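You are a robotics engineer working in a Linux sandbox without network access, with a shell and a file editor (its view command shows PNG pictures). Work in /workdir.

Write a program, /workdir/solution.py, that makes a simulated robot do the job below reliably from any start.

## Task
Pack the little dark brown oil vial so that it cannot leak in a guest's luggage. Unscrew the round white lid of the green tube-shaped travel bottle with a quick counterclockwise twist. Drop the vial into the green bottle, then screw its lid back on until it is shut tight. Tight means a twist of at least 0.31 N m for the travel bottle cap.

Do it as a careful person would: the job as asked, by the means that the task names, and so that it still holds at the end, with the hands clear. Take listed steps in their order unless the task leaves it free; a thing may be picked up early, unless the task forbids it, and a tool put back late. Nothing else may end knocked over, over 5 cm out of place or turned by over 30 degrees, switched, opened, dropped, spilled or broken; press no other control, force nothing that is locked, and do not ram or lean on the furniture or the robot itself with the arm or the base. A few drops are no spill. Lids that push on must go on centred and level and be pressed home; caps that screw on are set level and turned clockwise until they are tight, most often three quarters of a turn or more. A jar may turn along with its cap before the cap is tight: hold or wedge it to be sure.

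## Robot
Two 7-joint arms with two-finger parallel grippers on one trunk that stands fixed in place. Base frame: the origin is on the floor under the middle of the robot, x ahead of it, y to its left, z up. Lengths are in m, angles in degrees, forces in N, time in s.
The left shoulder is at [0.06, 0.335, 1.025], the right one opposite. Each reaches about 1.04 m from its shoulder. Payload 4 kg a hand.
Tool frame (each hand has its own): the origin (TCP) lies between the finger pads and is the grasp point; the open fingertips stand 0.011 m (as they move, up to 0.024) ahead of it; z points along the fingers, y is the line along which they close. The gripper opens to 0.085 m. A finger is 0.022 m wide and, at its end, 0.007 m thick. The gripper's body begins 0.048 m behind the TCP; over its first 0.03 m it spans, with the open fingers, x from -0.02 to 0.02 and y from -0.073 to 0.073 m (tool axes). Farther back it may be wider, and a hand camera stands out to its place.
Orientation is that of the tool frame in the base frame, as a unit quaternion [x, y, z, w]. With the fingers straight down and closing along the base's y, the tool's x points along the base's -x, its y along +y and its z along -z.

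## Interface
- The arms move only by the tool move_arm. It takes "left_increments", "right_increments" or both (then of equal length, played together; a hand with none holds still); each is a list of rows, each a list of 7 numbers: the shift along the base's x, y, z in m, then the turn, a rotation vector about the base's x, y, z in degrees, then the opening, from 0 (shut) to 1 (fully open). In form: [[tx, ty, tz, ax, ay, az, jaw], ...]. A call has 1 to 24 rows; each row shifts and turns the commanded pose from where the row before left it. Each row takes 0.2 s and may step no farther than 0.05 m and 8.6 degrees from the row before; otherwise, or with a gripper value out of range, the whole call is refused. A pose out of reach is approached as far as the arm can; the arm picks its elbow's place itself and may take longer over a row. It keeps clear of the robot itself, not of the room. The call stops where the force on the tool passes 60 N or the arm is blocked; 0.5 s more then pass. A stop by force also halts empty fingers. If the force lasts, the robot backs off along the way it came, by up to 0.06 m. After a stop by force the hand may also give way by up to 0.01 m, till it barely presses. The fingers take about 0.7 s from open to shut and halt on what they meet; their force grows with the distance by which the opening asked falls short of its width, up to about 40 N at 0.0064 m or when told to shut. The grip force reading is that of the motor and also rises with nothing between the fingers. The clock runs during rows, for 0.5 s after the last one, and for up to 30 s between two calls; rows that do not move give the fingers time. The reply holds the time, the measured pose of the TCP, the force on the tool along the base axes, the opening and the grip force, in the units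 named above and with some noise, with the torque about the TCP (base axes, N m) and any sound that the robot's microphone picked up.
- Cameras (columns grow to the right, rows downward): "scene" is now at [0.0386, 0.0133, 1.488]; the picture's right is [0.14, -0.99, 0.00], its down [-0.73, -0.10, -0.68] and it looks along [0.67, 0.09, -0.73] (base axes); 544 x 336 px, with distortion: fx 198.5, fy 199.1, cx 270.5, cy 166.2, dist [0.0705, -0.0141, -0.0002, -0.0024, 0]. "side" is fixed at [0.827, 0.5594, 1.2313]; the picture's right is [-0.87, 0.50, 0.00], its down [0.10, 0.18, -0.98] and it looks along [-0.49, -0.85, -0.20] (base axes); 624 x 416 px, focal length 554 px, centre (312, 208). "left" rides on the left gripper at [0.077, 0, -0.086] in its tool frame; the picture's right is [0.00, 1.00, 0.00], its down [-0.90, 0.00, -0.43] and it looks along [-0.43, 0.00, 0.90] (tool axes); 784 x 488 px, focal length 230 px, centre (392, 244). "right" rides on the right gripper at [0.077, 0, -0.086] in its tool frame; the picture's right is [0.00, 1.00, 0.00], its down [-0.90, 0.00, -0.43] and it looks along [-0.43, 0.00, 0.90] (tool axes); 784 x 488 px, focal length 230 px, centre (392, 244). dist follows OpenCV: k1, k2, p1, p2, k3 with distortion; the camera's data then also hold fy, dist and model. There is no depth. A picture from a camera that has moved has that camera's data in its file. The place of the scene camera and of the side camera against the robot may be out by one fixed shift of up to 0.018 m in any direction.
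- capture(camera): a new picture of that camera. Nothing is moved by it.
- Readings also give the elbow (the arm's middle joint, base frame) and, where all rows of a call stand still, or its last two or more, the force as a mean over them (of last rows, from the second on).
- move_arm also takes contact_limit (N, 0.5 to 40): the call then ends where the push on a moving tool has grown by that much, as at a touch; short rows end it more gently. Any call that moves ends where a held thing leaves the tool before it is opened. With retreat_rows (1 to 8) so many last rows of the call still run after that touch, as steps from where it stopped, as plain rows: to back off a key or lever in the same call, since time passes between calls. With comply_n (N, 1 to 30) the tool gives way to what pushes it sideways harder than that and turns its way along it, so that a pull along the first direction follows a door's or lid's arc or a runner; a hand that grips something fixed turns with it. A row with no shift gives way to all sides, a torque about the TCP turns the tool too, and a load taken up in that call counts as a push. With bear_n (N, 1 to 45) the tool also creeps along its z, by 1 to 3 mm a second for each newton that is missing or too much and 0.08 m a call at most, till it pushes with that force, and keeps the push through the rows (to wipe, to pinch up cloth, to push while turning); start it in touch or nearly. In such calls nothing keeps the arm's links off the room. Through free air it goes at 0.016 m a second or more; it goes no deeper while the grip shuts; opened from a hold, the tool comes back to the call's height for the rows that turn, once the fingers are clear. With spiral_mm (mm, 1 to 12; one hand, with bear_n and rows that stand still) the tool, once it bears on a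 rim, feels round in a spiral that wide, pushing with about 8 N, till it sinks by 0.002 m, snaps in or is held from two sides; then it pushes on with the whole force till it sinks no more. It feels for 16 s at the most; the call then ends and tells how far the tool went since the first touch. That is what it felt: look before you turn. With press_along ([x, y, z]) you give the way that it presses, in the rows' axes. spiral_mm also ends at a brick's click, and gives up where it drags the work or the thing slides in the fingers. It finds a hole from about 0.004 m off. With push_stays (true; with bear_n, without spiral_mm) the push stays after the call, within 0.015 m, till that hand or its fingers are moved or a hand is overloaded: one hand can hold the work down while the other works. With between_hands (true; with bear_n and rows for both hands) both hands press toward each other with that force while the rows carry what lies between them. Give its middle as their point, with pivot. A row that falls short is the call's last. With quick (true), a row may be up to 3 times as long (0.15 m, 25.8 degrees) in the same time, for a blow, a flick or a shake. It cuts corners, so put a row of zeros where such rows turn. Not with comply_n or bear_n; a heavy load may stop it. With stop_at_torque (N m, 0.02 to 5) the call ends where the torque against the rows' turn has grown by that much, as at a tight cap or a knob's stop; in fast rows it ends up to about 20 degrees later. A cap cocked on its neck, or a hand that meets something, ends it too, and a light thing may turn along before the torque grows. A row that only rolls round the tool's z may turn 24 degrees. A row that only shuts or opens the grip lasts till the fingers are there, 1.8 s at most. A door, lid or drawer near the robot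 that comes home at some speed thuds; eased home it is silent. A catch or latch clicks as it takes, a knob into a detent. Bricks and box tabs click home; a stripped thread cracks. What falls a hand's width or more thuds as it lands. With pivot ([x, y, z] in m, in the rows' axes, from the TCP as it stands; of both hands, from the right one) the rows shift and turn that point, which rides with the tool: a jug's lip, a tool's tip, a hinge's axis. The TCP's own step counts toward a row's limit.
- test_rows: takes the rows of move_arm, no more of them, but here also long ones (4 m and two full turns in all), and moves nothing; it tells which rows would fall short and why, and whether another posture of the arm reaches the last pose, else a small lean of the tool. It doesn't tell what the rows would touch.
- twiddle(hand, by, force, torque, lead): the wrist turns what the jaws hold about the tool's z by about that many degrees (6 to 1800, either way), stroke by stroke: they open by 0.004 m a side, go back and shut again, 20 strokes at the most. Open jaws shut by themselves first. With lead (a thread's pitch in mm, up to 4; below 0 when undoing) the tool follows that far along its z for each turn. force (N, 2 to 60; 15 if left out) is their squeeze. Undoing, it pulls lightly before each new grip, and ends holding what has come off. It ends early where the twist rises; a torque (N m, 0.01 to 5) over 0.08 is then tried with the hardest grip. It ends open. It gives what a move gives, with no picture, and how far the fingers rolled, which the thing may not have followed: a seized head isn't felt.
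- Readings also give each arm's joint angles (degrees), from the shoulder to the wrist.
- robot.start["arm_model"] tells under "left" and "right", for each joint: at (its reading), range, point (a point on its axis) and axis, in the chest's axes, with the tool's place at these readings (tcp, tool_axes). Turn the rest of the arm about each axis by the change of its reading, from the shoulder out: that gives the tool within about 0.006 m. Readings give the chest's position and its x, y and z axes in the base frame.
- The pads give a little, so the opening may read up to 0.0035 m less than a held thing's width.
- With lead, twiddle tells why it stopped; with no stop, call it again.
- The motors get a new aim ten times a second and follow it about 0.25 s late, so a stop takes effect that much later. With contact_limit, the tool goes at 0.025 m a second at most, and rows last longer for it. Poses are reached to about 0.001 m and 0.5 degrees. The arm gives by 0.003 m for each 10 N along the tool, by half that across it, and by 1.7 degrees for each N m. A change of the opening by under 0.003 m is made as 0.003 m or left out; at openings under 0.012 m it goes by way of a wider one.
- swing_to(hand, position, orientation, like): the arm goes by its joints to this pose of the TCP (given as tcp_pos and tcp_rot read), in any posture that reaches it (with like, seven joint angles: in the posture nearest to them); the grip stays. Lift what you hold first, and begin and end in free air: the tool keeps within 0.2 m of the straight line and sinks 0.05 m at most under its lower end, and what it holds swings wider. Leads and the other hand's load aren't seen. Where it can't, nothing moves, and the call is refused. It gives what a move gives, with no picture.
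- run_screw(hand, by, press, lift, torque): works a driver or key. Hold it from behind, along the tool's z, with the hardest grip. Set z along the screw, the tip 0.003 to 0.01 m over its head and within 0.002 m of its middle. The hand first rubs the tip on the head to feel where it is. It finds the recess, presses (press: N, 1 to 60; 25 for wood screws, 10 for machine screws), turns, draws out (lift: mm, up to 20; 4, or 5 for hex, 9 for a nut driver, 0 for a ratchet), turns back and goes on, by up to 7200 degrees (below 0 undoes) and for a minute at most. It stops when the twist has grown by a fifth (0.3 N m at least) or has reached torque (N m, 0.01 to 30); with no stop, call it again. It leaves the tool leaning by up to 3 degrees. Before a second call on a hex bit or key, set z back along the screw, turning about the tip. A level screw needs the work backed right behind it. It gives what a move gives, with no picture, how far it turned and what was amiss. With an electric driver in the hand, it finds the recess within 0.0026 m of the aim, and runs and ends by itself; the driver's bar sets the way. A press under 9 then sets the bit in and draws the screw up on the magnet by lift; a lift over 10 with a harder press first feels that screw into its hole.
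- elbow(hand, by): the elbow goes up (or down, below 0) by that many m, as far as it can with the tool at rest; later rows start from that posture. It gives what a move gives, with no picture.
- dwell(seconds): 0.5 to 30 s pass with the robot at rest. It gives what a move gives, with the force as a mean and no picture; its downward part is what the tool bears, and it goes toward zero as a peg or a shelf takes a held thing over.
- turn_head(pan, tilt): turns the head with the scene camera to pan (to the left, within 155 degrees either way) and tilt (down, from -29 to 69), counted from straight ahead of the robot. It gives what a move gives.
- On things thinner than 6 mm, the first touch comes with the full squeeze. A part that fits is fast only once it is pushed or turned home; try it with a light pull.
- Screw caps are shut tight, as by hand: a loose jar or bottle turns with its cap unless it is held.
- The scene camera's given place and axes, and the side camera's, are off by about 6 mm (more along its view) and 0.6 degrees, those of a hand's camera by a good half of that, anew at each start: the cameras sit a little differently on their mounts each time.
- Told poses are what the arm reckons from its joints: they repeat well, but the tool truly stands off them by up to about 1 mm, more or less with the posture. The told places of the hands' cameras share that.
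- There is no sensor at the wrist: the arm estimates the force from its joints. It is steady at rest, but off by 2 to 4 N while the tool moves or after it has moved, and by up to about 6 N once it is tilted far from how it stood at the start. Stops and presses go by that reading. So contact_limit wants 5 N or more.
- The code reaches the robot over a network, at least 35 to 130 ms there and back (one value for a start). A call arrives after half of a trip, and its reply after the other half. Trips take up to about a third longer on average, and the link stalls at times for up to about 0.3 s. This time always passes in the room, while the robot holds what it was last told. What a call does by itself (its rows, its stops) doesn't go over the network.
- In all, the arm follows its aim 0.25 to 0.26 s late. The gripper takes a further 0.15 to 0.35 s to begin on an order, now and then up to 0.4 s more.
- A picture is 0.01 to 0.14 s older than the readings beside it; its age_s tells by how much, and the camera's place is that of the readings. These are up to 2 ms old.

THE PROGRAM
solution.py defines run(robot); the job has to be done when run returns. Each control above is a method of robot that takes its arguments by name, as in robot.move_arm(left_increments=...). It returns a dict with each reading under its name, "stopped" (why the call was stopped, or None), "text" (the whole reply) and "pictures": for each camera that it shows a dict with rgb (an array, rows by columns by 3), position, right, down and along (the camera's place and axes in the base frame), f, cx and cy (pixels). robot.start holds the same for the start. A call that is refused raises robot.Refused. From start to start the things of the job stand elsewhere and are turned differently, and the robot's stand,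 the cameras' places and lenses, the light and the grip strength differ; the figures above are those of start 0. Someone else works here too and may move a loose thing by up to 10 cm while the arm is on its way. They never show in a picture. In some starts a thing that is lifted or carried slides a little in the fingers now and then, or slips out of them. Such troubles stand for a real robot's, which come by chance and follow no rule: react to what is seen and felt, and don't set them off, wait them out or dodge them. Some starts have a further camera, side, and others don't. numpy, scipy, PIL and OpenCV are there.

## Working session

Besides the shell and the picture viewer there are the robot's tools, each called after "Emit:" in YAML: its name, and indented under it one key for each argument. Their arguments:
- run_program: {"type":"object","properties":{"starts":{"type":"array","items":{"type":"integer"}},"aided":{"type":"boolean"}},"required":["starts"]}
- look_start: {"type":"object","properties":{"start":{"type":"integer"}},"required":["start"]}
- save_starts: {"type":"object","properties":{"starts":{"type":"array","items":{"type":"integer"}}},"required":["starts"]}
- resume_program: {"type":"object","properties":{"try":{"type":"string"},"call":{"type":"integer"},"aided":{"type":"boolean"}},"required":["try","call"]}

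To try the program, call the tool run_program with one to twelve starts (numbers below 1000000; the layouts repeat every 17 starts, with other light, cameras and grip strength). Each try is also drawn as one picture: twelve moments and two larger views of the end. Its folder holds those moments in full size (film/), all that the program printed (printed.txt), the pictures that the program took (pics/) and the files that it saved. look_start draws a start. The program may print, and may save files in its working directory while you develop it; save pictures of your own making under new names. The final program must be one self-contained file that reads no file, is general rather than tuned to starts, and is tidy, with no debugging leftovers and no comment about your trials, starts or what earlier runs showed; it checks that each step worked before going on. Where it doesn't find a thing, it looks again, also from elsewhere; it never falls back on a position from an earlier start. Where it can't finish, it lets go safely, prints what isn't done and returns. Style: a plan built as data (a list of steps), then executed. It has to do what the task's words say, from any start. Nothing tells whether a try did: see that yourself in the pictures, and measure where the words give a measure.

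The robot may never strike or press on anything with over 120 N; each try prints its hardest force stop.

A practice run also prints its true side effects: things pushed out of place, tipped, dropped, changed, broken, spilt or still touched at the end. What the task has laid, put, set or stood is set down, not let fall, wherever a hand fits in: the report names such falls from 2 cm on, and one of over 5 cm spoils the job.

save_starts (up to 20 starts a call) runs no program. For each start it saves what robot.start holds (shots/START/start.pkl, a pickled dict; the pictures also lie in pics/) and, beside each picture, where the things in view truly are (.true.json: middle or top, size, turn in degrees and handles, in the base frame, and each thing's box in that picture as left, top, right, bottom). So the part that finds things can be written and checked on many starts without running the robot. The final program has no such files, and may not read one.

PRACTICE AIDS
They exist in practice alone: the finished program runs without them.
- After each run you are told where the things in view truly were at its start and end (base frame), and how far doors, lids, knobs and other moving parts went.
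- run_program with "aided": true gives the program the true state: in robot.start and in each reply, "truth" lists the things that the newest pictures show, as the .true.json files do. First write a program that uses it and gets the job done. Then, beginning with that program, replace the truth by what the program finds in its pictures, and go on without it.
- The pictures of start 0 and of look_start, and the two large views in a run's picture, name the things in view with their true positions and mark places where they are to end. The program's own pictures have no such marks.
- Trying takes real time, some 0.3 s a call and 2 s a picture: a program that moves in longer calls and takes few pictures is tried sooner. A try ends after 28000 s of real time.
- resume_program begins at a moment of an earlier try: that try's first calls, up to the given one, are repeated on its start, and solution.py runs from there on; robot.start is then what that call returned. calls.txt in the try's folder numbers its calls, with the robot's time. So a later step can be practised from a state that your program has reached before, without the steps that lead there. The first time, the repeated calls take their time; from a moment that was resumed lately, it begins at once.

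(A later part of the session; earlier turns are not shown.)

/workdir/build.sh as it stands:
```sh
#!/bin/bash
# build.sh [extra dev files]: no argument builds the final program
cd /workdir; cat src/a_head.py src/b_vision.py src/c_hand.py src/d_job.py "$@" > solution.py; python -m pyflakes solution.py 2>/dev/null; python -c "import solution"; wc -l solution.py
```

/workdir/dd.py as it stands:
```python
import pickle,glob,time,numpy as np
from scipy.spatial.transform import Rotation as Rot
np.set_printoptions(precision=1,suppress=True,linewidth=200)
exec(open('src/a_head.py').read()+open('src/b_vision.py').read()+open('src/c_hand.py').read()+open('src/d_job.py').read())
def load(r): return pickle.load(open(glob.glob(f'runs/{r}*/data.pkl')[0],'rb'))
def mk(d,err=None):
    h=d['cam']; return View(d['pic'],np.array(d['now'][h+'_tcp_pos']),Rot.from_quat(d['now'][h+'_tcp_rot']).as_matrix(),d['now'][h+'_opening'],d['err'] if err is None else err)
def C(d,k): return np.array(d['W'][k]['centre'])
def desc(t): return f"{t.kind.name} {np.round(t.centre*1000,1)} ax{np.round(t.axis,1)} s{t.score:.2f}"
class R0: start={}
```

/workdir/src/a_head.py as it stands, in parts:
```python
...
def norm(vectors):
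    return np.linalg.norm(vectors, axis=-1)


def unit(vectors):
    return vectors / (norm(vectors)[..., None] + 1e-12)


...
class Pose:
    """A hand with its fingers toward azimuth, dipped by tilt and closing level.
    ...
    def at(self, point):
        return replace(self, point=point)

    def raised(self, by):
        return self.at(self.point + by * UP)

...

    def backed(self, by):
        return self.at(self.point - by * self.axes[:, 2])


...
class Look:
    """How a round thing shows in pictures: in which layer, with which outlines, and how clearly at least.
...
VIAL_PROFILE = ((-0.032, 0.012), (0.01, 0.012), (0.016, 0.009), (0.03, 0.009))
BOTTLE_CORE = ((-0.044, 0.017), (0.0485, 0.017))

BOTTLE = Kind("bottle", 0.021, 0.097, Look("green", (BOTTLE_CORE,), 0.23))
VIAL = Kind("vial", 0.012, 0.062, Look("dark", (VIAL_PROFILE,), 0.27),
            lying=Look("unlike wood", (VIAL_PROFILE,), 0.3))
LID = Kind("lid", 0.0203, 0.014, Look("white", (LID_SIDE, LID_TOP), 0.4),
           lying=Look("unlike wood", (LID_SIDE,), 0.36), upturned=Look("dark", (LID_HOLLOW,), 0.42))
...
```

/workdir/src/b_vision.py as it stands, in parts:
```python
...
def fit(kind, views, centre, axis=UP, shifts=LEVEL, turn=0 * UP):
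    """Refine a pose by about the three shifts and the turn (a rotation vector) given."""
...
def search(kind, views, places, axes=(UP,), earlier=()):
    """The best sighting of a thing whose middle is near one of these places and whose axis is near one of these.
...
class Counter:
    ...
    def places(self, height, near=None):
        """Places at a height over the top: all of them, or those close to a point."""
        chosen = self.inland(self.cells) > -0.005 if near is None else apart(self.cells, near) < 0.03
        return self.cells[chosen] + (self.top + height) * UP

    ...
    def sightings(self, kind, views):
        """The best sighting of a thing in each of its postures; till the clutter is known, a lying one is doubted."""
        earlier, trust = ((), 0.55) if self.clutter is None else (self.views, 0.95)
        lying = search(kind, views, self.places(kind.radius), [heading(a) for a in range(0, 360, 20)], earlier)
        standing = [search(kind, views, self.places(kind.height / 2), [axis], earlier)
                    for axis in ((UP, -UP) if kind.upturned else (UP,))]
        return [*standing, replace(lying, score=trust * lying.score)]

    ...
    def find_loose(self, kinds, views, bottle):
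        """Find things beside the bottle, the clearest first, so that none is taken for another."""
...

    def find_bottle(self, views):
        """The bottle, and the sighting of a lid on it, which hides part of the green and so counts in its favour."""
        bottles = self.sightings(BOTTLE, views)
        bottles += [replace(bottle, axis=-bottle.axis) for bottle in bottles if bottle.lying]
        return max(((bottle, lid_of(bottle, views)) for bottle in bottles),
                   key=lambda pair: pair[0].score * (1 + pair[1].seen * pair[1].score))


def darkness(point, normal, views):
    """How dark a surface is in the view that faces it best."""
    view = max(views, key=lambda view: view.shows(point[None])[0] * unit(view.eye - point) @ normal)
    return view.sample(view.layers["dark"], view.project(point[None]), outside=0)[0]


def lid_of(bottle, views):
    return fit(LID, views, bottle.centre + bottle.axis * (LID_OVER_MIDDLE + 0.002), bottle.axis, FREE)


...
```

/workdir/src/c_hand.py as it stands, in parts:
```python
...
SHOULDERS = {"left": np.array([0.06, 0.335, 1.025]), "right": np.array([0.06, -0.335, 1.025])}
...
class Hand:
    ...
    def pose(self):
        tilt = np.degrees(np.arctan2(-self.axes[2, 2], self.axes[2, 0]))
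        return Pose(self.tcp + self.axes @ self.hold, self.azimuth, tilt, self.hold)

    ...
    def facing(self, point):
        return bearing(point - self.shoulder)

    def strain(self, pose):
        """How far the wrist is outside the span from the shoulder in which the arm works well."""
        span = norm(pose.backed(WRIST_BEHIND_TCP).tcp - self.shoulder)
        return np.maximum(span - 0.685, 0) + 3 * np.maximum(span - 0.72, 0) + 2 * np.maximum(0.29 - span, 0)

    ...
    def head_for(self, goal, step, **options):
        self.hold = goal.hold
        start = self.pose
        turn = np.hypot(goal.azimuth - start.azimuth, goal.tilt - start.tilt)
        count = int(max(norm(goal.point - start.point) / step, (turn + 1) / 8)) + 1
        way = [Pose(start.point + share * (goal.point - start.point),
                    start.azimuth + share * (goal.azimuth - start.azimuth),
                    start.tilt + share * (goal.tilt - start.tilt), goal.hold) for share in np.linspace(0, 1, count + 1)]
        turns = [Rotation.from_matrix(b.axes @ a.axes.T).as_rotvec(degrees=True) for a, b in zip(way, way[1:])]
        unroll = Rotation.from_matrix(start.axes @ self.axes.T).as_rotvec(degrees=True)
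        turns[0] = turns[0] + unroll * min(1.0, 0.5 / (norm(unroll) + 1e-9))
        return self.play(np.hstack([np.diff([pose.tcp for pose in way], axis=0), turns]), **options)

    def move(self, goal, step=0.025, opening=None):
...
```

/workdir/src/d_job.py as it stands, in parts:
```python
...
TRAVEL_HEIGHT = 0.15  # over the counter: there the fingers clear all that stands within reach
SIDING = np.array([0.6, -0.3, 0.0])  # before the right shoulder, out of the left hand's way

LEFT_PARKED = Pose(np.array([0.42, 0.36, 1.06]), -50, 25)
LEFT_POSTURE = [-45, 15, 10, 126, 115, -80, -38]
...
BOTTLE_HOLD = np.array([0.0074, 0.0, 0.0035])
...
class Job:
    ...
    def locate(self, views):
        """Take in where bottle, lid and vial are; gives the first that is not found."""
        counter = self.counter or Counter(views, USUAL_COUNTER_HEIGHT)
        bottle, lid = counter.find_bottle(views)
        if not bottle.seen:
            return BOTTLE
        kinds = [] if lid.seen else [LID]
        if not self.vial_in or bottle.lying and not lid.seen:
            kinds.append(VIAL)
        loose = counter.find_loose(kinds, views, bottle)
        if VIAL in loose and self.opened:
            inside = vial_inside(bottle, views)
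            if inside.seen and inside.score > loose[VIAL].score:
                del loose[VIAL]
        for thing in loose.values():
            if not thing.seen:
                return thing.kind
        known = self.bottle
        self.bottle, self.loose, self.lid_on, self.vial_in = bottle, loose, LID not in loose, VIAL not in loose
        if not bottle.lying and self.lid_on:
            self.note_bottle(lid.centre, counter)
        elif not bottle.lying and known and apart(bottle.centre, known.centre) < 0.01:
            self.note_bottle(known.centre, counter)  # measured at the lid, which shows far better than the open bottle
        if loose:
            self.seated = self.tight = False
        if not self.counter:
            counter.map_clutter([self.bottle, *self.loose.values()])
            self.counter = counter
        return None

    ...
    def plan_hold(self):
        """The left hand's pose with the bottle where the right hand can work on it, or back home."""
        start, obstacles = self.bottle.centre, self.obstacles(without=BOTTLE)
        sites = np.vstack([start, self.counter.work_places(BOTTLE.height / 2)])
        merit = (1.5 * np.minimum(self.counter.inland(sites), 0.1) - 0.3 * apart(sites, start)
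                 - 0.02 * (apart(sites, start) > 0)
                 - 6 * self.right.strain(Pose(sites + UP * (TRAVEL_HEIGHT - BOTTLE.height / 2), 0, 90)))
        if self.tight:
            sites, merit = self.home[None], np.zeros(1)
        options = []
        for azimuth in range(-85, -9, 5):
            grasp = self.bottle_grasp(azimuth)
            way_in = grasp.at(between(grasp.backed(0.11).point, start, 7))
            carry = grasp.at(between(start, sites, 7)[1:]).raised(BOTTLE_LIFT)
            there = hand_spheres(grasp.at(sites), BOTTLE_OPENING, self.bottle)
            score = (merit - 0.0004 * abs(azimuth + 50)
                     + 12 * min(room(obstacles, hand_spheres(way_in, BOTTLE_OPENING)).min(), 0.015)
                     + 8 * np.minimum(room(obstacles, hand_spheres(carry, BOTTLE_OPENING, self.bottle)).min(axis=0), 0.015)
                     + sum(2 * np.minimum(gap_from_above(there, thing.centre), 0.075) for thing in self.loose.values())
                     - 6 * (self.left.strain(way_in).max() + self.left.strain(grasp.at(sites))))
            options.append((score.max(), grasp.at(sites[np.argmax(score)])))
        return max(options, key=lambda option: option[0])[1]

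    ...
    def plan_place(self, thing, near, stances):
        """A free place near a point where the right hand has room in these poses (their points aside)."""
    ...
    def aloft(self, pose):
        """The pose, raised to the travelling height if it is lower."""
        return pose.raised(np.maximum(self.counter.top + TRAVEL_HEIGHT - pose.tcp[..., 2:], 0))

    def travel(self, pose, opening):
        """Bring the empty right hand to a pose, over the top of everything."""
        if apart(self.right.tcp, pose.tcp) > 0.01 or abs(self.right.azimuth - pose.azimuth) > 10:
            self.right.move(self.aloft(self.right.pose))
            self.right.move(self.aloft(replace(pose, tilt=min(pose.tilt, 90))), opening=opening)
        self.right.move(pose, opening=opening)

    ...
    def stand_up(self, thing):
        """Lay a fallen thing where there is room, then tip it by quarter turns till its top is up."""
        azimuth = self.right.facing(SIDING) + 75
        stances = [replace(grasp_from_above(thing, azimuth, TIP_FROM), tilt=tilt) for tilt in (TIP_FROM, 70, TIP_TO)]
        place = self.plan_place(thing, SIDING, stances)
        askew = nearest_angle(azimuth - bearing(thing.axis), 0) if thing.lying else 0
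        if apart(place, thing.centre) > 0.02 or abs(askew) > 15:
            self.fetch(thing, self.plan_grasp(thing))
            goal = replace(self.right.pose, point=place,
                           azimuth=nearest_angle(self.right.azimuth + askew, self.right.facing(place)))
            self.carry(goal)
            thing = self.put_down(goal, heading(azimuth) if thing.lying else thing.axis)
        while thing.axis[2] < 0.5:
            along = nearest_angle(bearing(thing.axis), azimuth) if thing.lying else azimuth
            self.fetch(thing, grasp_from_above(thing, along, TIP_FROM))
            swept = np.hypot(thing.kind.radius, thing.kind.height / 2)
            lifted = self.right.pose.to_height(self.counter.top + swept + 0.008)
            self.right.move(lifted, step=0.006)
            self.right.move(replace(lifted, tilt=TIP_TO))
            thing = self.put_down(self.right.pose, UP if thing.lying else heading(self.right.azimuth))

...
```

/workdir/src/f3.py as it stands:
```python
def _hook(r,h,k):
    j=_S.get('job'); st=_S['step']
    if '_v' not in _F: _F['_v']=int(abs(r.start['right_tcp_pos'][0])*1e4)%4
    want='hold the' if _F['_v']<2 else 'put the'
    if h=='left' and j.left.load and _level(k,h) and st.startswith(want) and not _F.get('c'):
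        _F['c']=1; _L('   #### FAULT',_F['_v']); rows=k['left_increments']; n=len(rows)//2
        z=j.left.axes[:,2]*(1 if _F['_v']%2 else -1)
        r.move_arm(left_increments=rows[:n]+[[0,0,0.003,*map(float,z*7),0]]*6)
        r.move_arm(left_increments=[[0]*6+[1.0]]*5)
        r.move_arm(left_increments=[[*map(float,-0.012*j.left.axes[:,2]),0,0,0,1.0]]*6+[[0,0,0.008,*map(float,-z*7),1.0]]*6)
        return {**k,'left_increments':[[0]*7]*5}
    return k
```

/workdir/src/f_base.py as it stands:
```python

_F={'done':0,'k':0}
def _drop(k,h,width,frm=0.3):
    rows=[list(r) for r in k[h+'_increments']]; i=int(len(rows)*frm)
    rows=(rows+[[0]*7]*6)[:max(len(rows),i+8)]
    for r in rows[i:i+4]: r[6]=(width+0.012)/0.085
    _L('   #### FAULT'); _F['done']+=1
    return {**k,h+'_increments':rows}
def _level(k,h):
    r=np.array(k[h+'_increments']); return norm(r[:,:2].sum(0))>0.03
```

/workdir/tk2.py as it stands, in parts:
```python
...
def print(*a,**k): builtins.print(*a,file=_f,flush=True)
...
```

View /workdir/v/m.png

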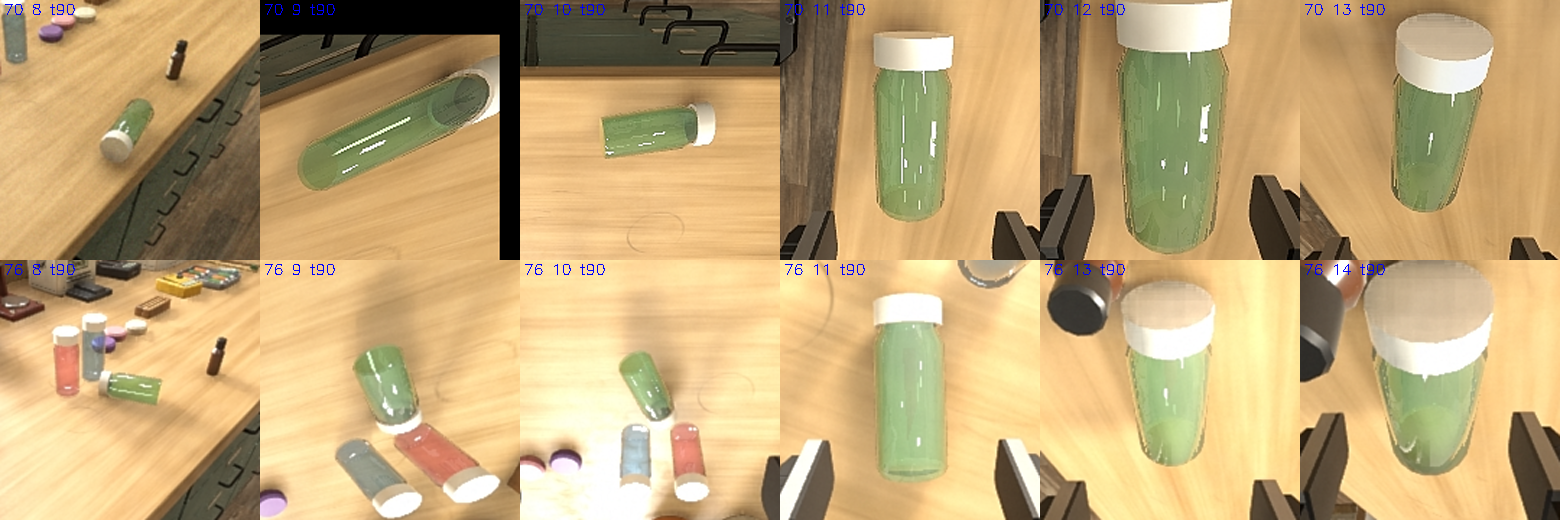

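```bash
cd /workdir && python - <<'E'
from dd import *
import re
sh=SHOULDERS['left']
for f in sorted(glob.glob('runs/01[3-6]*/log.txt')):
    t=open(f).read(); m=re.search(r'== hold the bottle\n \* plan_hold \[pic \d+\] \[(.*?)\] az(\S+)',t); b=re.search(r'bottle \[(.*?)\]',t)
    site=np.array(eval(m.group(1)))/1000; az=float(m.group(2)); b=np.array(eval(b.group(1)))/1000
    g=Pose(b,az,12,BOTTLE_HOLD).backed(0.11).raised(0.1); a=LEFT_PARKED
    sp=[norm(Pose(a.point+s*(g.point-a.point),a.azimuth+s*(az-a.azimuth),a.tilt+s*(12-a.tilt),BOTTLE_HOLD).backed(0.31).tcp-sh) for s in np.linspace(0,1,11)]
    print(f.split('/')[1],np.round(b[:2]*1000),np.round(site[:2]*1000),az,'path min %.3f'%min(sp),'standoff %.3f'%norm(g.raised(-0.1).backed(0.31).tcp-sh))
E
```

```text
013_start34 [668.  -2.] [600. -50.] -50.0 path min 0.303 standoff 0.343
014_start35 [628. -24.] [580. -10.] -50.0 path min 0.280 standoff 0.305
014_start36 [669.  59.] [600. -50.] -50.0 path min 0.316 standoff 0.346
014_start37 [560. -26.] [600. -50.] -60.0 path min 0.282 standoff 0.294
014_start38 [586. 226.] [560.  30.] -50.0 path min 0.334 standoff 0.335
014_start39 [774.  59.] [600. -50.] -50.0 path min 0.338 standoff 0.450
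014_start40 [562.  21.] [600. -50.] -60.0 path min 0.294 standoff 0.300
015_start41 [675. 142.] [620. -70.] -50.0 path min 0.336 standoff 0.372
015_start42 [676. -62.] [620. -90.] -50.0 path min 0.297 standoff 0.359
015_start43 [531. 126.] [550.  30.] -60.0 path min 0.310 standoff 0.306
015_start44 [537. 119.] [570.  10.] -80.0 path min 0.342 standoff 0.450
015_start45 [559.  52.] [560.  30.] -60.0 path min 0.300 standoff 0.303
015_start46 [672.  -9.] [600. -50.] -50.0 path min 0.304 standoff 0.348
015_start47 [519.   1.] [550.  10.] -70.0 path min 0.308 standoff 0.324
015_start48 [702.  10.] [600. -50.] -50.0 path min 0.318 standoff 0.377
015_start49 [628. -20.] [590. -30.] -50.0 path min 0.281 standoff 0.305
015_start50 [632.   8.] [600. -50.] -50.0 path min 0.288 standoff 0.307
016_start25 [676. -64.] [620. -90.] -50.0 path min 0.296 standoff 0.360
016_start31 [700.  10.] [600. -50.] -50.0 path min 0.317 standoff 0.374
016_start33 [634.  10.] [600. -50.] -50.0 path min 0.289 standoff 0.308
```

```bash
cd /workdir && python - <<'E'
p='src/a_head.py'; s=open(p).read()
s=s.replace('''BOTTLE_CORE = ((-0.044, 0.017), (0.0485, 0.017))
''','''BOTTLE_CORE = ((-0.044, 0.017), (0.0485, 0.017))
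BOTTLE_UNDER_LID = ((-0.046, 0.018), (0.0385, 0.018))
''')
s=s.replace('''Look("green", (BOTTLE_CORE,), 0.23))
''','''Look("green", (BOTTLE_CORE,), 0.23),
              lying=Look("green", (BOTTLE_UNDER_LID,), 0.33))
''')
s=s.replace('''    def backed(self, by):''','''    def toward(self, goal, share):
        return Pose(self.point + share * (goal.point - self.point), self.azimuth + share * (goal.azimuth - self.azimuth),
                    self.tilt + share * (goal.tilt - self.tilt), goal.hold)

    def backed(self, by):''')
open(p,'w').write(s)
p='src/c_hand.py'; s=open(p).read()
old=s[s.index("        way = [Pose(start.point + share"):s.index("        turns = [Rotation.from_matrix(b.axes")]
s=s.replace(old,"        way = [start.toward(goal, share) for share in np.linspace(0, 1, count + 1)]\n")
open(p,'w').write(s)
p='src/b_vision.py'; s=open(p).read()
old=s[s.index("    def find_bottle(self, views):"):s.index("def darkness(")]
s=s.replace(old,'''    def find_bottle(self, views):
        """The bottle, and the sighting of a lid on it; it is taken to stand unless it clearly lies."""
        standing, lying = self.sightings(BOTTLE, views)
        lid = lid_of(standing, views)
        if lying.score < standing.score * (1.25 + lid.seen * lid.score):
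            return standing, lid
        either_way = lying, fit(BOTTLE, views, lying.centre, -lying.axis)
        return max(((bottle, lid_of(bottle, views)) for bottle in either_way), key=lambda pair: pair[1].score)


''')
open(p,'w').write(s)
p='src/d_job.py'; s=open(p).read()
s=s.replace("for azimuth in range(-85, -9, 5):","for azimuth in range(-85, -24, 5):")
s=s.replace('''                     - 6 * (self.left.strain(way_in).max() + self.left.strain(grasp.at(sites))))''','''                     - 6 * (self.left.strain(way_in).max() + self.left.strain(grasp.at(sites))
                            + self.left.strain(LEFT_PARKED.toward(grasp.backed(0.11).raised(0.1), 0.6))))''')
s=s.replace('''        azimuth = self.right.facing(SIDING) + 75
''','''        near = MIDWAY if thing.kind is BOTTLE else SIDING
        azimuth = self.right.facing(near) + 75
''')
s=s.replace("place = self.plan_place(thing, SIDING, stances)","place = self.plan_place(thing, near, stances)")
s=s.replace('''out of the left hand's way
''','''out of the left hand's way
MIDWAY = np.array([0.6, 0.0, 0.0])  # within easy reach of both hands
''')
open(p,'w').write(s)
E
cat > t27.py <<'E'
from dd import *
for r,SS,close in (('021_start70',[(8,9,10),(14,15,16)],[11,12,13]),('021_start76',[(8,9,10),(15,16,17)],[11,12,13,14]),('020_start64',[(13,14,15),(30,31,32),(51,52,53)],[])):
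    D=load(r); j=Job(R0); j.locate([mk(D[i]) for i in (3,4,5)]); c=j.counter
    for s in SS:
        V=[mk(D[i]) for i in s]; B,L=c.find_bottle(V); print(r,s,D[s[2]]['W']['bottle']['tilt'],[round(t.score,2) for t in c.sightings(BOTTLE,V)],desc(B),(B.centre-C(D[s[2]],'bottle'))*1000,desc(L))
    for i in close:
        d=D[i]; ax=unit(C(d,'lid')-C(d,'bottle')); f=search(BOTTLE,[mk(d)],c.places(0.021,near=C(d,'bottle')),[ax]); print('   ',i,desc(f),(f.centre-C(d,'bottle'))*1000)
E
python t27.py
```

```text
021_start70 (8, 9, 10) 90 [np.float64(0.22), np.float64(0.63)] bottle [546.4  34.  881. ] ax[-0.1  1.   0. ] s0.63 [1.4 0.  0. ] lid [539.3  78.6 882.8] ax[-0.1  1.   0. ] s0.42
021_start70 (14, 15, 16) 90 [np.float64(0.22), np.float64(0.62)] bottle [ 606.9 -293.2  881. ] ax[0.3 1.  0. ] s0.62 [-0.1 -1.2  0. ] lid [ 619.  -249.3  882.4] ax[0.3 1.  0. ] s0.45
    11 bottle [545.8  26.6 881. ] ax[-0.2  1.   0. ] s0.66 [ 0.8 -7.4  0. ]
    12 bottle [545.7  24.4 881. ] ax[-0.2  1.   0. ] s0.64 [ 0.7 -9.6  0. ]
    13 bottle [ 606.8 -293.8  881. ] ax[0.3 1.  0. ] s0.54 [-0.2 -1.8  0. ]
021_start76 (8, 9, 10) 90 [np.float64(0.24), np.float64(0.59)] bottle [669.6 -74.8 881. ] ax[0.9 0.4 0. ] s0.59 [-4.4 -3.8  0. ] lid [714.4 -56.5 879.4] ax[0.9 0.4 0. ] s0.37
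021_start76 (15, 16, 17) 0 [np.float64(0.42), np.float64(0.35)] bottle [ 622.  -334.7  908.5] ax[0. 0. 1.] s0.42 [ 1.  -2.7  0.5] lid [ 618.5 -328.4  959.1] ax[0. 0. 1.] s0.64
    11 bottle [672.3 -71.1 881. ] ax[ 0.9  0.4 -0. ] s0.75 [-1.7 -0.1  0. ]
    12 bottle [672.6 -71.1 881. ] ax[ 0.9  0.4 -0. ] s0.76 [-1.4 -0.1  0. ]
    13 bottle [ 620.2 -326.3  881. ] ax[ 0.2  1.  -0. ] s0.49 [-0.8 -0.3  0. ]
    14 bottle [ 620.5 -325.   881. ] ax[ 0.2  1.  -0. ] s0.41 [-0.5  1.   0. ]
020_start64 (13, 14, 15) 0 [np.float64(0.48), np.float64(0.39)] bottle [549.9  14.3 908.5] ax[0. 0. 1.] s0.48 [-0.1  6.3  0.5] lid [552.3  22.5 954.9] ax[0. 0. 1.] s0.03
020_start64 (30, 31, 32) 0 [np.float64(0.44), np.float64(0.33)] bottle [551.2  15.3 908.5] ax[0. 0. 1.] s0.44 [1.2 7.3 0.5] lid [550.4  17.4 958.4] ax[0. 0. 1.] s0.04
020_start64 (51, 52, 53) 0 [np.float64(0.32), np.float64(0.34)] bottle [518.6  12.1 908.5] ax[0. 0. 1.] s0.32 [-0.4  8.1  0.5] lid [518.6   3.7 951.9] ax[0. 0. 1.] s0.64
```

```bash
cd /workdir && python - <<'E'
p='src/d_job.py'; s=open(p).read()
s=s.replace('''        kinds = [] if lid.seen else [LID]
        if not self.vial_in or bottle.lying and not lid.seen:
            kinds.append(VIAL)
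        loose = counter.find_loose(kinds, views, bottle)
''','''        with_bottle = {LID: lid.seen or bottle.lying and self.lid_on, VIAL: self.vial_in}
        loose = counter.find_loose([kind for kind in with_bottle if not with_bottle[kind]], views, bottle)
''')
open(p,'w').write(s)
E
sed -i 's/z\*7/z*8.4/g' src/f3.py; ./build.sh src/z_dev.py src/f_base.py src/f3.py
```

```text
1284 solution.py
```

Emit:
run_program:
  starts: [68,70,73,76]
  aided: true

```text
start 68: the program ran to its end; ended at 231 s after 124 calls; force stops 0; side effects: none; picture: runs/022_start68/film.png
truly, at the start (base frame, m): travel bottle middle [0.667, -0.002, 0.908], turned -36.0 degrees; lavender oil vial middle [0.522, -0.149, 0.891], turned -8.0 degrees; travel bottle cap middle [0.667, -0.002, 0.953], turned -36.0 degrees
truly, at the end (base frame, m): travel bottle middle [0.666, -0.002, 0.908], turned -48.0 degrees; lavender oil vial middle [0.666, 0.002, 0.895], turned -10.0 degrees; travel bottle cap middle [0.666, -0.002, 0.953], turned -19.0 degrees; alarm test key middle [0.645, 0.387, 0.896], slid to -0.0 (shut 0.0, open 0.003); travel bottle cap middle [0.734, -0.04, 0.953], turned 90.0 degrees; smoke alarm middle [0.66, 0.4, 0.877], turned -100.0 degrees; travel bottle cap middle [0.734, 0.03, 0.953], turned 90.0 degrees; travel bottle middle [0.734, -0.04, 0.908], turned 90.0 degrees; travel bottle middle [0.734, 0.03, 0.908], turned 90.0 degrees; plain soap round middle [0.83, -0.15, 0.869], turned 90.0 degrees
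truly, parts that move: alarm test key slides from 0 (shut) to 3 (open) mm: -0 at the start, -0 to -0 on the way, -0 at the end; spare cells drawer slides from 0 (shut) to 304 (open) mm: 0 at the start, 0 to 0 on the way, 0 at the end; shampoo refill pump slides from 0 (shut) to 16 (open) mm: -0 at the start, -0 to -0 on the way, -0 at the end; spare soaps drawer slides from 0 (shut) to 304 (open) mm: 0 at the start, 0 to 0 on the way, 0 at the end
Could not put the bottle back: the bottle slipped out of the left hand.
Done: the vial is in the bottle and the lid is tight.

start 70: the program ran to its end; ended at 315 s after 167 calls; force stops 0; side effects: none; picture: runs/022_start70/film.png
truly, at the start (base frame, m): travel bottle middle [0.669, 0.055, 0.908], turned -156.0 degrees; lavender oil vial middle [0.57, -0.164, 0.891], turned 88.0 degrees; travel bottle cap middle [0.669, 0.055, 0.953], turned -156.0 degrees; alarm test key middle [0.645, 0.386, 0.896], slid to -0.0 (shut 0.0, open 0.003); smoke alarm middle [0.66, 0.4, 0.877], turned -100.0 degrees
truly, at the end (base frame, m): travel bottle middle [0.671, 0.055, 0.908], turned -134.0 degrees; lavender oil vial middle [0.671, 0.054, 0.895], turned 100.0 degrees; travel bottle cap middle [0.671, 0.055, 0.953], turned -109.0 degrees; alarm test key middle [0.645, 0.386, 0.896], slid to -0.0 (shut 0.0, open 0.003); smoke alarm middle [0.66, 0.4, 0.877], turned -100.0 degrees; travel bottle cap middle [0.823, -0.04, 0.953], turned 90.0 degrees; travel bottle cap middle [0.823, 0.03, 0.953], turned 90.0 degrees; travel bottle middle [0.823, -0.04, 0.908], turned 90.0 degrees; travel bottle middle [0.823, 0.03, 0.908], turned 90.0 degrees; plain soap round middle [0.83, -0.15, 0.869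], turned 90.0 degrees
truly, parts that move: alarm test key slides from 0 (shut) to 3 (open) mm: -0 at the start, -0 to -0 on the way, -0 at the end; spare cells drawer slides from 0 (shut) to 304 (open) mm: 0 at the start, 0 to 0 on the way, 0 at the end; tap parts drawer slides from 0 (shut) to 304 (open) mm: 0 at the start, 0 to 0 on the way, 0 at the end; shampoo refill pump slides from 0 (shut) to 16 (open) mm: -0 at the start, -0 to -0 on the way, -0 at the end; spare soaps drawer slides from 0 (shut) to 304 (open) mm: 0 at the start, 0 to 0 on the way, 0 at the end; door keys drawer slides from 0 (shut) to 304 (open) mm: 0 at the start, 0 to 0 on the way, 0 at the end; cell test key slides from 0 (shut) to 3 (open) mm: -0 at the start, -0 to -0 on the way, -0 at the end
Could not hold the bottle: the bottle slipped out of the left hand.
Done: the vial is in the bottle and the lid is tight.

start 73: the program ran to its end; ended at 353 s after 193 calls; force stops 0; side effects: travel bottle tipped; travel bottle was pushed out of place; picture: runs/022_start73/film.png
truly, at the start (base frame, m): travel bottle middle [0.78, 0.06, 0.908], turned 9.0 degrees; lavender oil vial middle [0.669, -0.167, 0.891], turned 44.0 degrees
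truly, at the end (base frame, m): travel bottle middle [0.68, 0.08, 0.881], turned 63.0 degrees; lavender oil vial middle [0.692, 0.073, 0.875], turned 62.0 degrees; alarm test key middle [0.645, 0.436, 0.896], slid to -0.0 (shut 0.0, open 0.003); smoke alarm middle [0.66, 0.45, 0.877], turned -100.0 degrees; travel bottle cap middle [0.641, 0.101, 0.88], turned 62.0 degrees; plain soap round middle [0.83, -0.22, 0.869], turned 90.0 degrees
truly, parts that move: alarm test key slides from 0 (shut) to 3 (open) mm: -0 at the start, -0 to -0 on the way, -0 at the end; spare cells drawer slides from 0 (shut) to 304 (open) mm: 0 at the start, 0 to 0 on the way, 0 at the end; spare soaps drawer slides from 0 (shut) to 304 (open) mm: 0 at the start, 0 to 0 on the way, 0 at the end; door keys drawer slides from 0 (shut) to 304 (open) mm: 0 at the start, 0 to 0 on the way, 0 at the end; cell test key slides from 0 (shut) to 3 (open) mm: -0 at the start, -0 to -0 on the way, -0 at the end
Could not put the bottle back: the bottle slipped out of the left hand.
Could not stand up what has fallen: the right hand did not get through.
Could not stand up what has fallen: the right hand did not get through.
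Could not stand up what has fallen: the right hand did not get through.
Could not stand up what has fallen: the right hand did not get through.
Could not stand up what has fallen: the right hand did not get through.
Could not stand up what has fallen: the right hand did not get through.
Could not stand up what has fallen: the right hand did not get through.
Could not stand up what has fallen: the right hand did not get through.
Could not stand up what has fallen: the right hand did not get through.
Not done: final check.

start 76: the program ran to its end; ended at 289 s after 146 calls; force stops 0; side effects: none; picture: runs/022_start76/film.png
truly, at the start (base frame, m): travel bottle middle [0.677, -0.063, 0.908], turned -34.0 degrees; lavender oil vial middle [0.608, -0.249, 0.891], turned -23.0 degrees; travel bottle cap middle [0.677, -0.063, 0.953], turned -34.0 degrees
truly, at the end (base frame, m): travel bottle middle [0.678, -0.064, 0.908], turned -86.0 degrees; lavender oil vial middle [0.679, -0.064, 0.895], turned -8.0 degrees; travel bottle cap middle [0.678, -0.064, 0.953], turned -58.0 degrees; alarm test key middle [0.645, 0.337, 0.896], slid to -0.0 (shut 0.0, open 0.003); smoke alarm middle [0.66, 0.35, 0.877], turned -100.0 degrees; travel bottle cap middle [0.775, -0.092, 0.953], turned 88.0 degrees; travel bottle cap middle [0.771, -0.02, 0.953], turned 90.0 degrees; travel bottle middle [0.775, -0.092, 0.908], turned 88.0 degrees; travel bottle middle [0.771, -0.02, 0.908], turned 90.0 degrees; plain soap round middle [0.83, -0.2, 0.869], turned 90.0 degrees
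truly, parts that move: alarm test key slides from 0 (shut) to 3 (open) mm: -0 at the start, -0 to -0 on the way, -0 at the end; spare cells drawer slides from 0 (shut) to 304 (open) mm: 0 at the start, 0 to 0 on the way, 0 at the end; shampoo refill pump slides from 0 (shut) to 16 (open) mm: -0 at the start, -0 to -0 on the way, -0 at the end; spare soaps drawer slides from 0 (shut) to 304 (open) mm: 0 at the start, 0 to 0 on the way, 0 at the end
Could not hold the bottle: the bottle slipped out of the left hand.
Done: the vial is in the bottle and the lid is tight.
```

```bash
cd /workdir && awk '/FAULT/{f=1} f{print}' runs/022_start73/log.txt | grep -vE "^  [0-9]+ t[0-9]+ l " | cut -c1-290 | head -42
```

```text
   #### FAULT 3
 !! TROUBLE the bottle slipped out of the left hand
== find bottle, lid and vial
  101 t203 r n11 j1.00  [499.9, -79.4, 1130.4] F [0.1, 0.0, -1.5] Tz -0.03 w 85.3 j7 131.4 
 * locate [pic 22] missing=None lid_on=True vial_in=True bottle [678.0, 80.1, 882.2] ax[-0.9, 0.5, 0.0] s0.45 err[-2.0, 0.1, 1.2] tilt90
== stand up what has fallen
 * plan_place [pic 22] [590.0, -70.0, 882.2]
 * plan_grasp [pic 22] [678.0, 80.1, 882.2] az151 t115
  103 t208 r n11 j0.71  [617.5, 46.2, 1040.6] F [-0.3, -0.5, -0.8] Tz -0.02 w 59.8 j7 123.7  right hand out of reach, approached as far as the arm can: row 9 (row 9: joint 4 at its end (1 is at the shoul
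  104 t209 r n7 j0.71  [618.0, 46.9, 1040.5] F [-0.5, 0.2, -1.1] Tz -0.12 w 59.8 j7 124.0  right hand out of reach, approached as far as the arm can: row 1 (row 1: joint 4 at its end (1 is at the shoul
 !! TROUBLE the right hand did not get through
== find bottle, lid and vial
  105 t210 r n1 j0.86  [617.9, 47.0, 1040.4] F [-0.4, 0.1, -1.1] Tz -0.13 w 73.1 j7 123.9 
  106 t211 r n4 j0.86  [617.2, 45.9, 1042.9] F [0.2, 0.1, -0.9] Tz -0.17 w 73.1 j7 123.9  right hand out of reach, approached as far as the arm can: row 1 (row 1: joint 4 at its end (1 is at the shoul
  107 t215 r n17 j0.86  [499.4, -329.3, 1149.8] F [0.1, 0.1, -2.1] Tz -0.12 w 73.1 j7 147.1 
  108 t216 r n2 j1.00  [501.1, -331.0, 1149.2] F [-0.4, -0.4, -0.5] Tz -0.07 w 85.3 j7 148.6 
  110 t217 r n1 j1.00  [499.4, -330.0, 1151.0] F [-0.3, 1.2, -0.5] Tz -0.18 w 85.3 j7 148.3 
  112 t220 r n11 j1.00  [501.3, -79.5, 1129.0] F [-1.6, -0.4, -1.0] Tz -0.08 w 85.3 j7 129.7 
 * locate [pic 25] missing=None lid_on=True vial_in=True bottle [685.3, 74.3, 882.2] ax[-0.9, 0.5, 0.0] s0.45 err[5.3, -5.7, 1.2] tilt90
== stand up what has fallen
 * plan_place [pic 25] [590.0, -70.0, 882.2]
 * plan_grasp [pic 25] [685.3, 74.3, 882.2] az153 t115
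  114 t226 r n11 j0.71  [620.3, 40.1, 1043.4] F [-0.1, 0.4, -1.3] Tz -0.12 w 59.8 j7 125.2  right hand out of reach, approached as far as the arm can: row 9 (row 9: joint 4 at its end (1 is at the shoul
  115 t226 r n8 j0.71  [621.1, 40.3, 1043.0] F [-0.9, 0.6, -2.0] Tz -0.12 w 59.8 j7 125.5  right hand out of reach, approached as far as the arm can: row 1 (row 1: joint 4 at its end (1 is at the shoul
 !! TROUBLE the right hand did not get through
== find bottle, lid and vial
  116 t228 r n1 j0.86  [621.1, 40.5, 1042.6] F [-0.5, 0.0, -1.5] Tz -0.16 w 73.1 j7 125.1 
  117 t228 r n4 j0.86  [620.5, 40.0, 1045.6] F [-0.5, -0.1, -1.1] Tz -0.27 w 73.1 j7 125.4  right hand out of reach, approached as far as the arm can: row 1 (row 1: joint 4 at its end (1 is at the shoul
  118 t233 r n17 j0.86  [498.7, -330.7, 1150.2] F [-0.5, 2.1, -1.4] Tz -0.14 w 73.1 j7 146.5 
  119 t234 r n3 j1.00  [500.6, -330.3, 1149.4] F [-0.7, -0.4, -0.1] Tz 0.16 w 85.3 j7 146.4 
  122 t237 r n11 j1.00  [499.2, -78.9, 1128.9] F [-0.3, 0.5, -1.6] Tz 0.02 w 85.3 j7 127.7 
 * locate [pic 28] missing=None lid_on=True vial_in=True bottle [685.1, 74.7, 882.2] ax[-0.9, 0.5, 0.0] s0.45 err[5.1, -5.3, 1.2] tilt90
== stand up what has fallen
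 * plan_place [pic 28] [590.0, -70.0, 882.2]
 * plan_grasp [pic 28] [685.1, 74.7, 882.2] az153 t115
  124 t243 r n11 j0.71  [622.0, 41.4, 1041.2] F [-1.3, 0.0, -1.5] Tz 0.09 w 59.8 j7 126.1  right hand out of reach, approached as far as the arm can: row 9 (row 9: joint 4 at its end (1 is at the shoul
  125 t244 r n7 j0.71  [622.4, 42.2, 1040.1] F [-0.9, 0.4, -1.1] Tz 0.18 w 59.8 j7 126.1  right hand out of reach, approached as far as the arm can: row 1 (row 1: joint 4 at its end (1 is at the shoul
 !! TROUBLE the right hand did not get through
== find bottle, lid and vial
  126 t245 r n1 j0.86  [622.4, 42.2, 1040.2] F [-0.5, 0.4, -0.9] Tz 0.15 w 73.1 j7 125.6 
  127 t246 r n4 j0.86  [622.0, 41.3, 1042.8] F [-1.0, -0.3, -1.1] Tz 0.1 w 73.1 j7 125.6  right hand out of reach, approached as far as the arm can: row 1 (row 1: joint 4 at its end (1 is at the shoul
  128 t250 r n17 j0.86  [499.1, -329.2, 1149.6] F [-1.3, 0.4, -1.2] Tz -0.09 w 73.1 j7 144.2 
```

```bash
cd /workdir && python - <<'E'
p='src/d_job.py'; s=open(p).read()
s=s.replace('''            self.right.move(self.aloft(replace(pose, tilt=min(pose.tilt, 90))), opening=opening)
''','''            if pose.tilt > 90:  # the wrist cannot roll through all angles while it leans that far
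                here = self.right.pose
                azimuth = self.right.facing(here.point) + pose.azimuth - self.right.facing(pose.point)
                self.right.move(replace(here, azimuth=azimuth, tilt=90))
            self.right.move(self.aloft(pose), opening=opening)
''')
open(p,'w').write(s)
E
./build.sh src/z_dev.py src/f_base.py src/f3.py
```

```text
1288 solution.py
```

Emit:
run_program:
  starts: [73,72,75,77]
  aided: true

```text
start 73: the program ran to its end; ended at 367 s after 202 calls; force stops 0; side effects: none; picture: runs/023_start73/film.png
truly, at the start (base frame, m): travel bottle middle [0.78, 0.06, 0.908], turned 9.0 degrees; lavender oil vial middle [0.669, -0.167, 0.891], turned 44.0 degrees
truly, at the end (base frame, m): travel bottle middle [0.78, 0.06, 0.908], turned 44.0 degrees; lavender oil vial middle [0.778, 0.065, 0.895], turned 135.0 degrees; alarm test key middle [0.645, 0.436, 0.896], slid to -0.0 (shut 0.0, open 0.003); smoke alarm middle [0.66, 0.45, 0.877], turned -100.0 degrees; travel bottle cap middle [0.78, 0.06, 0.953], turned 73.0 degrees; plain soap round middle [0.83, -0.1, 0.869], turned 90.0 degrees; plain soap round middle [0.845, -0.16, 0.869], turned 90.0 degrees; plain soap round middle [0.83, -0.22, 0.869], turned 90.0 degrees
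truly, parts that move: alarm test key slides from 0 (shut) to 3 (open) mm: -0 at the start, -0 to -0 on the way, -0 at the end; spare cells drawer slides from 0 (shut) to 304 (open) mm: 0 at the start, 0 to 0 on the way, 0 at the end; spare soaps drawer slides from 0 (shut) to 304 (open) mm: 0 at the start, 0 to 0 on the way, 0 at the end; door keys drawer slides from 0 (shut) to 304 (open) mm: 0 at the start, 0 to 0 on the way, 0 at the end; cell test key slides from 0 (shut) to 3 (open) mm: -0 at the start, -0 to -0 on the way, -0 at the end
Could not put the bottle back: the bottle slipped out of the left hand.
Could not stand up what has fallen: the bottle is no longer where it was.
Could not stand up what has fallen: the bottle is no longer where it was.
Could not stand up what has fallen: the bottle is no longer where it was.
Done: the vial is in the bottle and the lid is tight.

start 72: the program ran to its end; ended at 332 s after 166 calls; force stops 0; side effects: none; picture: runs/023_start72/film.png
truly, at the start (base frame, m): travel bottle middle [0.586, 0.228, 0.908], turned -171.0 degrees; lavender oil vial middle [0.634, -0.039, 0.891], turned -51.0 degrees; travel bottle cap middle [0.586, 0.228, 0.953], turned -171.0 degrees
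truly, at the end (base frame, m): travel bottle middle [0.586, 0.227, 0.908], turned -139.0 degrees; lavender oil vial middle [0.586, 0.227, 0.895], turned -66.0 degrees; travel bottle cap middle [0.586, 0.227, 0.953], turned -102.0 degrees; alarm test key middle [0.645, 0.436, 0.896], slid to -0.0 (shut 0.0, open 0.003); smoke alarm middle [0.66, 0.45, 0.877], turned -100.0 degrees; plain soap round middle [0.83, -0.1, 0.869], turned 90.0 degrees; plain soap round middle [0.845, -0.16, 0.869], turned 90.0 degrees; plain soap round middle [0.83, -0.22, 0.869], turned 90.0 degrees
truly, parts that move: alarm test key slides from 0 (shut) to 3 (open) mm: -0 at the start, -0 to -0 on the way, -0 at the end; spare cells drawer slides from 0 (shut) to 304 (open) mm: 0 at the start, 0 to 0 on the way, 0 at the end; tap parts drawer slides from 0 (shut) to 304 (open) mm: 0 at the start, 0 to 0 on the way, 0 at the end; spare soaps drawer slides from 0 (shut) to 304 (open) mm: 0 at the start, 0 to 0 on the way, 0 at the end; door keys drawer slides from 0 (shut) to 304 (open) mm: 0 at the start, 0 to 0 on the way, 0 at the end; cell test key slides from 0 (shut) to 3 (open) mm: -0 at the start, -0 to -0 on the way, -0 at the end
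Could not hold the bottle: the bottle slipped out of the left hand.
Done: the vial is in the bottle and the lid is tight.

start 75: the program ran to its end; ended at 226 s after 121 calls; force stops 0; side effects: none; picture: runs/023_start75/film.png
truly, at the start (base frame, m): travel bottle middle [0.673, 0.142, 0.908], turned 12.0 degrees; lavender oil vial middle [0.714, -0.12, 0.891], turned 173.0 degrees; travel bottle cap middle [0.673, 0.142, 0.953], turned 12.0 degrees
truly, at the end (base frame, m): travel bottle middle [0.673, 0.142, 0.908], turned 6.0 degrees; lavender oil vial middle [0.673, 0.147, 0.895], turned 125.0 degrees; alarm test key middle [0.695, 0.436, 0.896], slid to -0.0 (shut 0.0, open 0.003); travel bottle cap middle [0.673, 0.142, 0.953], turned 35.0 degrees; smoke alarm middle [0.71, 0.45, 0.877], turned -100.0 degrees
truly, parts that move: alarm test key slides from 0 (shut) to 3 (open) mm: -0 at the start, -0 to -0 on the way, -0 at the end; spare cells drawer slides from 0 (shut) to 304 (open) mm: 0 at the start, 0 to 0 on the way, 0 at the end; tap parts drawer slides from 0 (shut) to 304 (open) mm: 0 at the start, 0 to 0 on the way, 0 at the end; spare soaps drawer slides from 0 (shut) to 304 (open) mm: 0 at the start, 0 to 0 on the way, 0 at the end; door keys drawer slides from 0 (shut) to 304 (open) mm: 0 at the start, 0 to 0 on the way, 0 at the end
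Could not put the bottle back: the bottle slipped out of the left hand.
Done: the vial is in the bottle and the lid is tight.

start 77: the program ran to its end; ended at 319 s after 164 calls; force stops 0; side effects: travel bottle tipped; travel bottle was pushed out of place; picture: runs/023_start77/film.png
truly, at the start (base frame, m): travel bottle middle [0.531, 0.127, 0.908], turned 60.0 degrees; lavender oil vial middle [0.505, -0.13, 0.891], turned -51.0 degrees; travel bottle cap middle [0.531, 0.127, 0.953], turned 60.0 degrees; alarm test key middle [0.595, 0.386, 0.896], slid to -0.0 (shut 0.0, open 0.003); smoke alarm middle [0.61, 0.4, 0.877], turned -100.0 degrees
truly, at the end (base frame, m): travel bottle middle [0.585, -0.07, 0.881], turned -163.0 degrees; lavender oil vial middle [0.505, -0.13, 0.891], turned -51.0 degrees; alarm test key middle [0.595, 0.386, 0.896], slid to -0.0 (shut 0.0, open 0.003); smoke alarm middle [0.61, 0.4, 0.877], turned -100.0 degrees; plain soap round middle [0.78, -0.27, 0.869], turned 90.0 degrees; travel bottle cap middle [0.572, -0.027, 0.881], turned -163.0 degrees; plain soap round middle [0.795, -0.21, 0.869], turned 90.0 degrees; card stand middle [0.819, -0.4, 0.871], turned 90.0 degrees; plain soap round middle [0.78, -0.15, 0.869], turned 90.0 degrees; light bulb middle [0.84, 0.33, 0.907], turned 90.0 degrees
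truly, parts that move: alarm test key slides from 0 (shut) to 3 (open) mm: -0 at the start, -0 to -0 on the way, -0 at the end; spare cells drawer slides from 0 (shut) to 304 (open) mm: 0 at the start, 0 to 0 on the way, 0 at the end; tap parts drawer slides from 0 (shut) to 304 (open) mm: 0 at the start, 0 to 0 on the way, 0 at the end; spare soaps drawer slides from 0 (shut) to 304 (open) mm: 0 at the start, 0 to 0 on the way, 0 at the end
Could not hold the bottle: the bottle slipped out of the left hand.
Could not stand up what has fallen: the bottle is no longer where it was.
Could not stand up what has fallen: the bottle is no longer where it was.
Could not stand up what has fallen: the bottle is no longer where it was.
Could not stand up what has fallen: the bottle is no longer where it was.
Could not stand up what has fallen: the bottle is no longer where it was.
Could not stand up what has fallen: the bottle is no longer where it was.
Could not stand up what has fallen: the bottle is no longer where it was.
Could not stand up what has fallen: the bottle is no longer where it was.
Could not stand up what has fallen: the bottle is no longer where it was.
Not done: vial in the bottle, lid screwed back tight, final check.
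```

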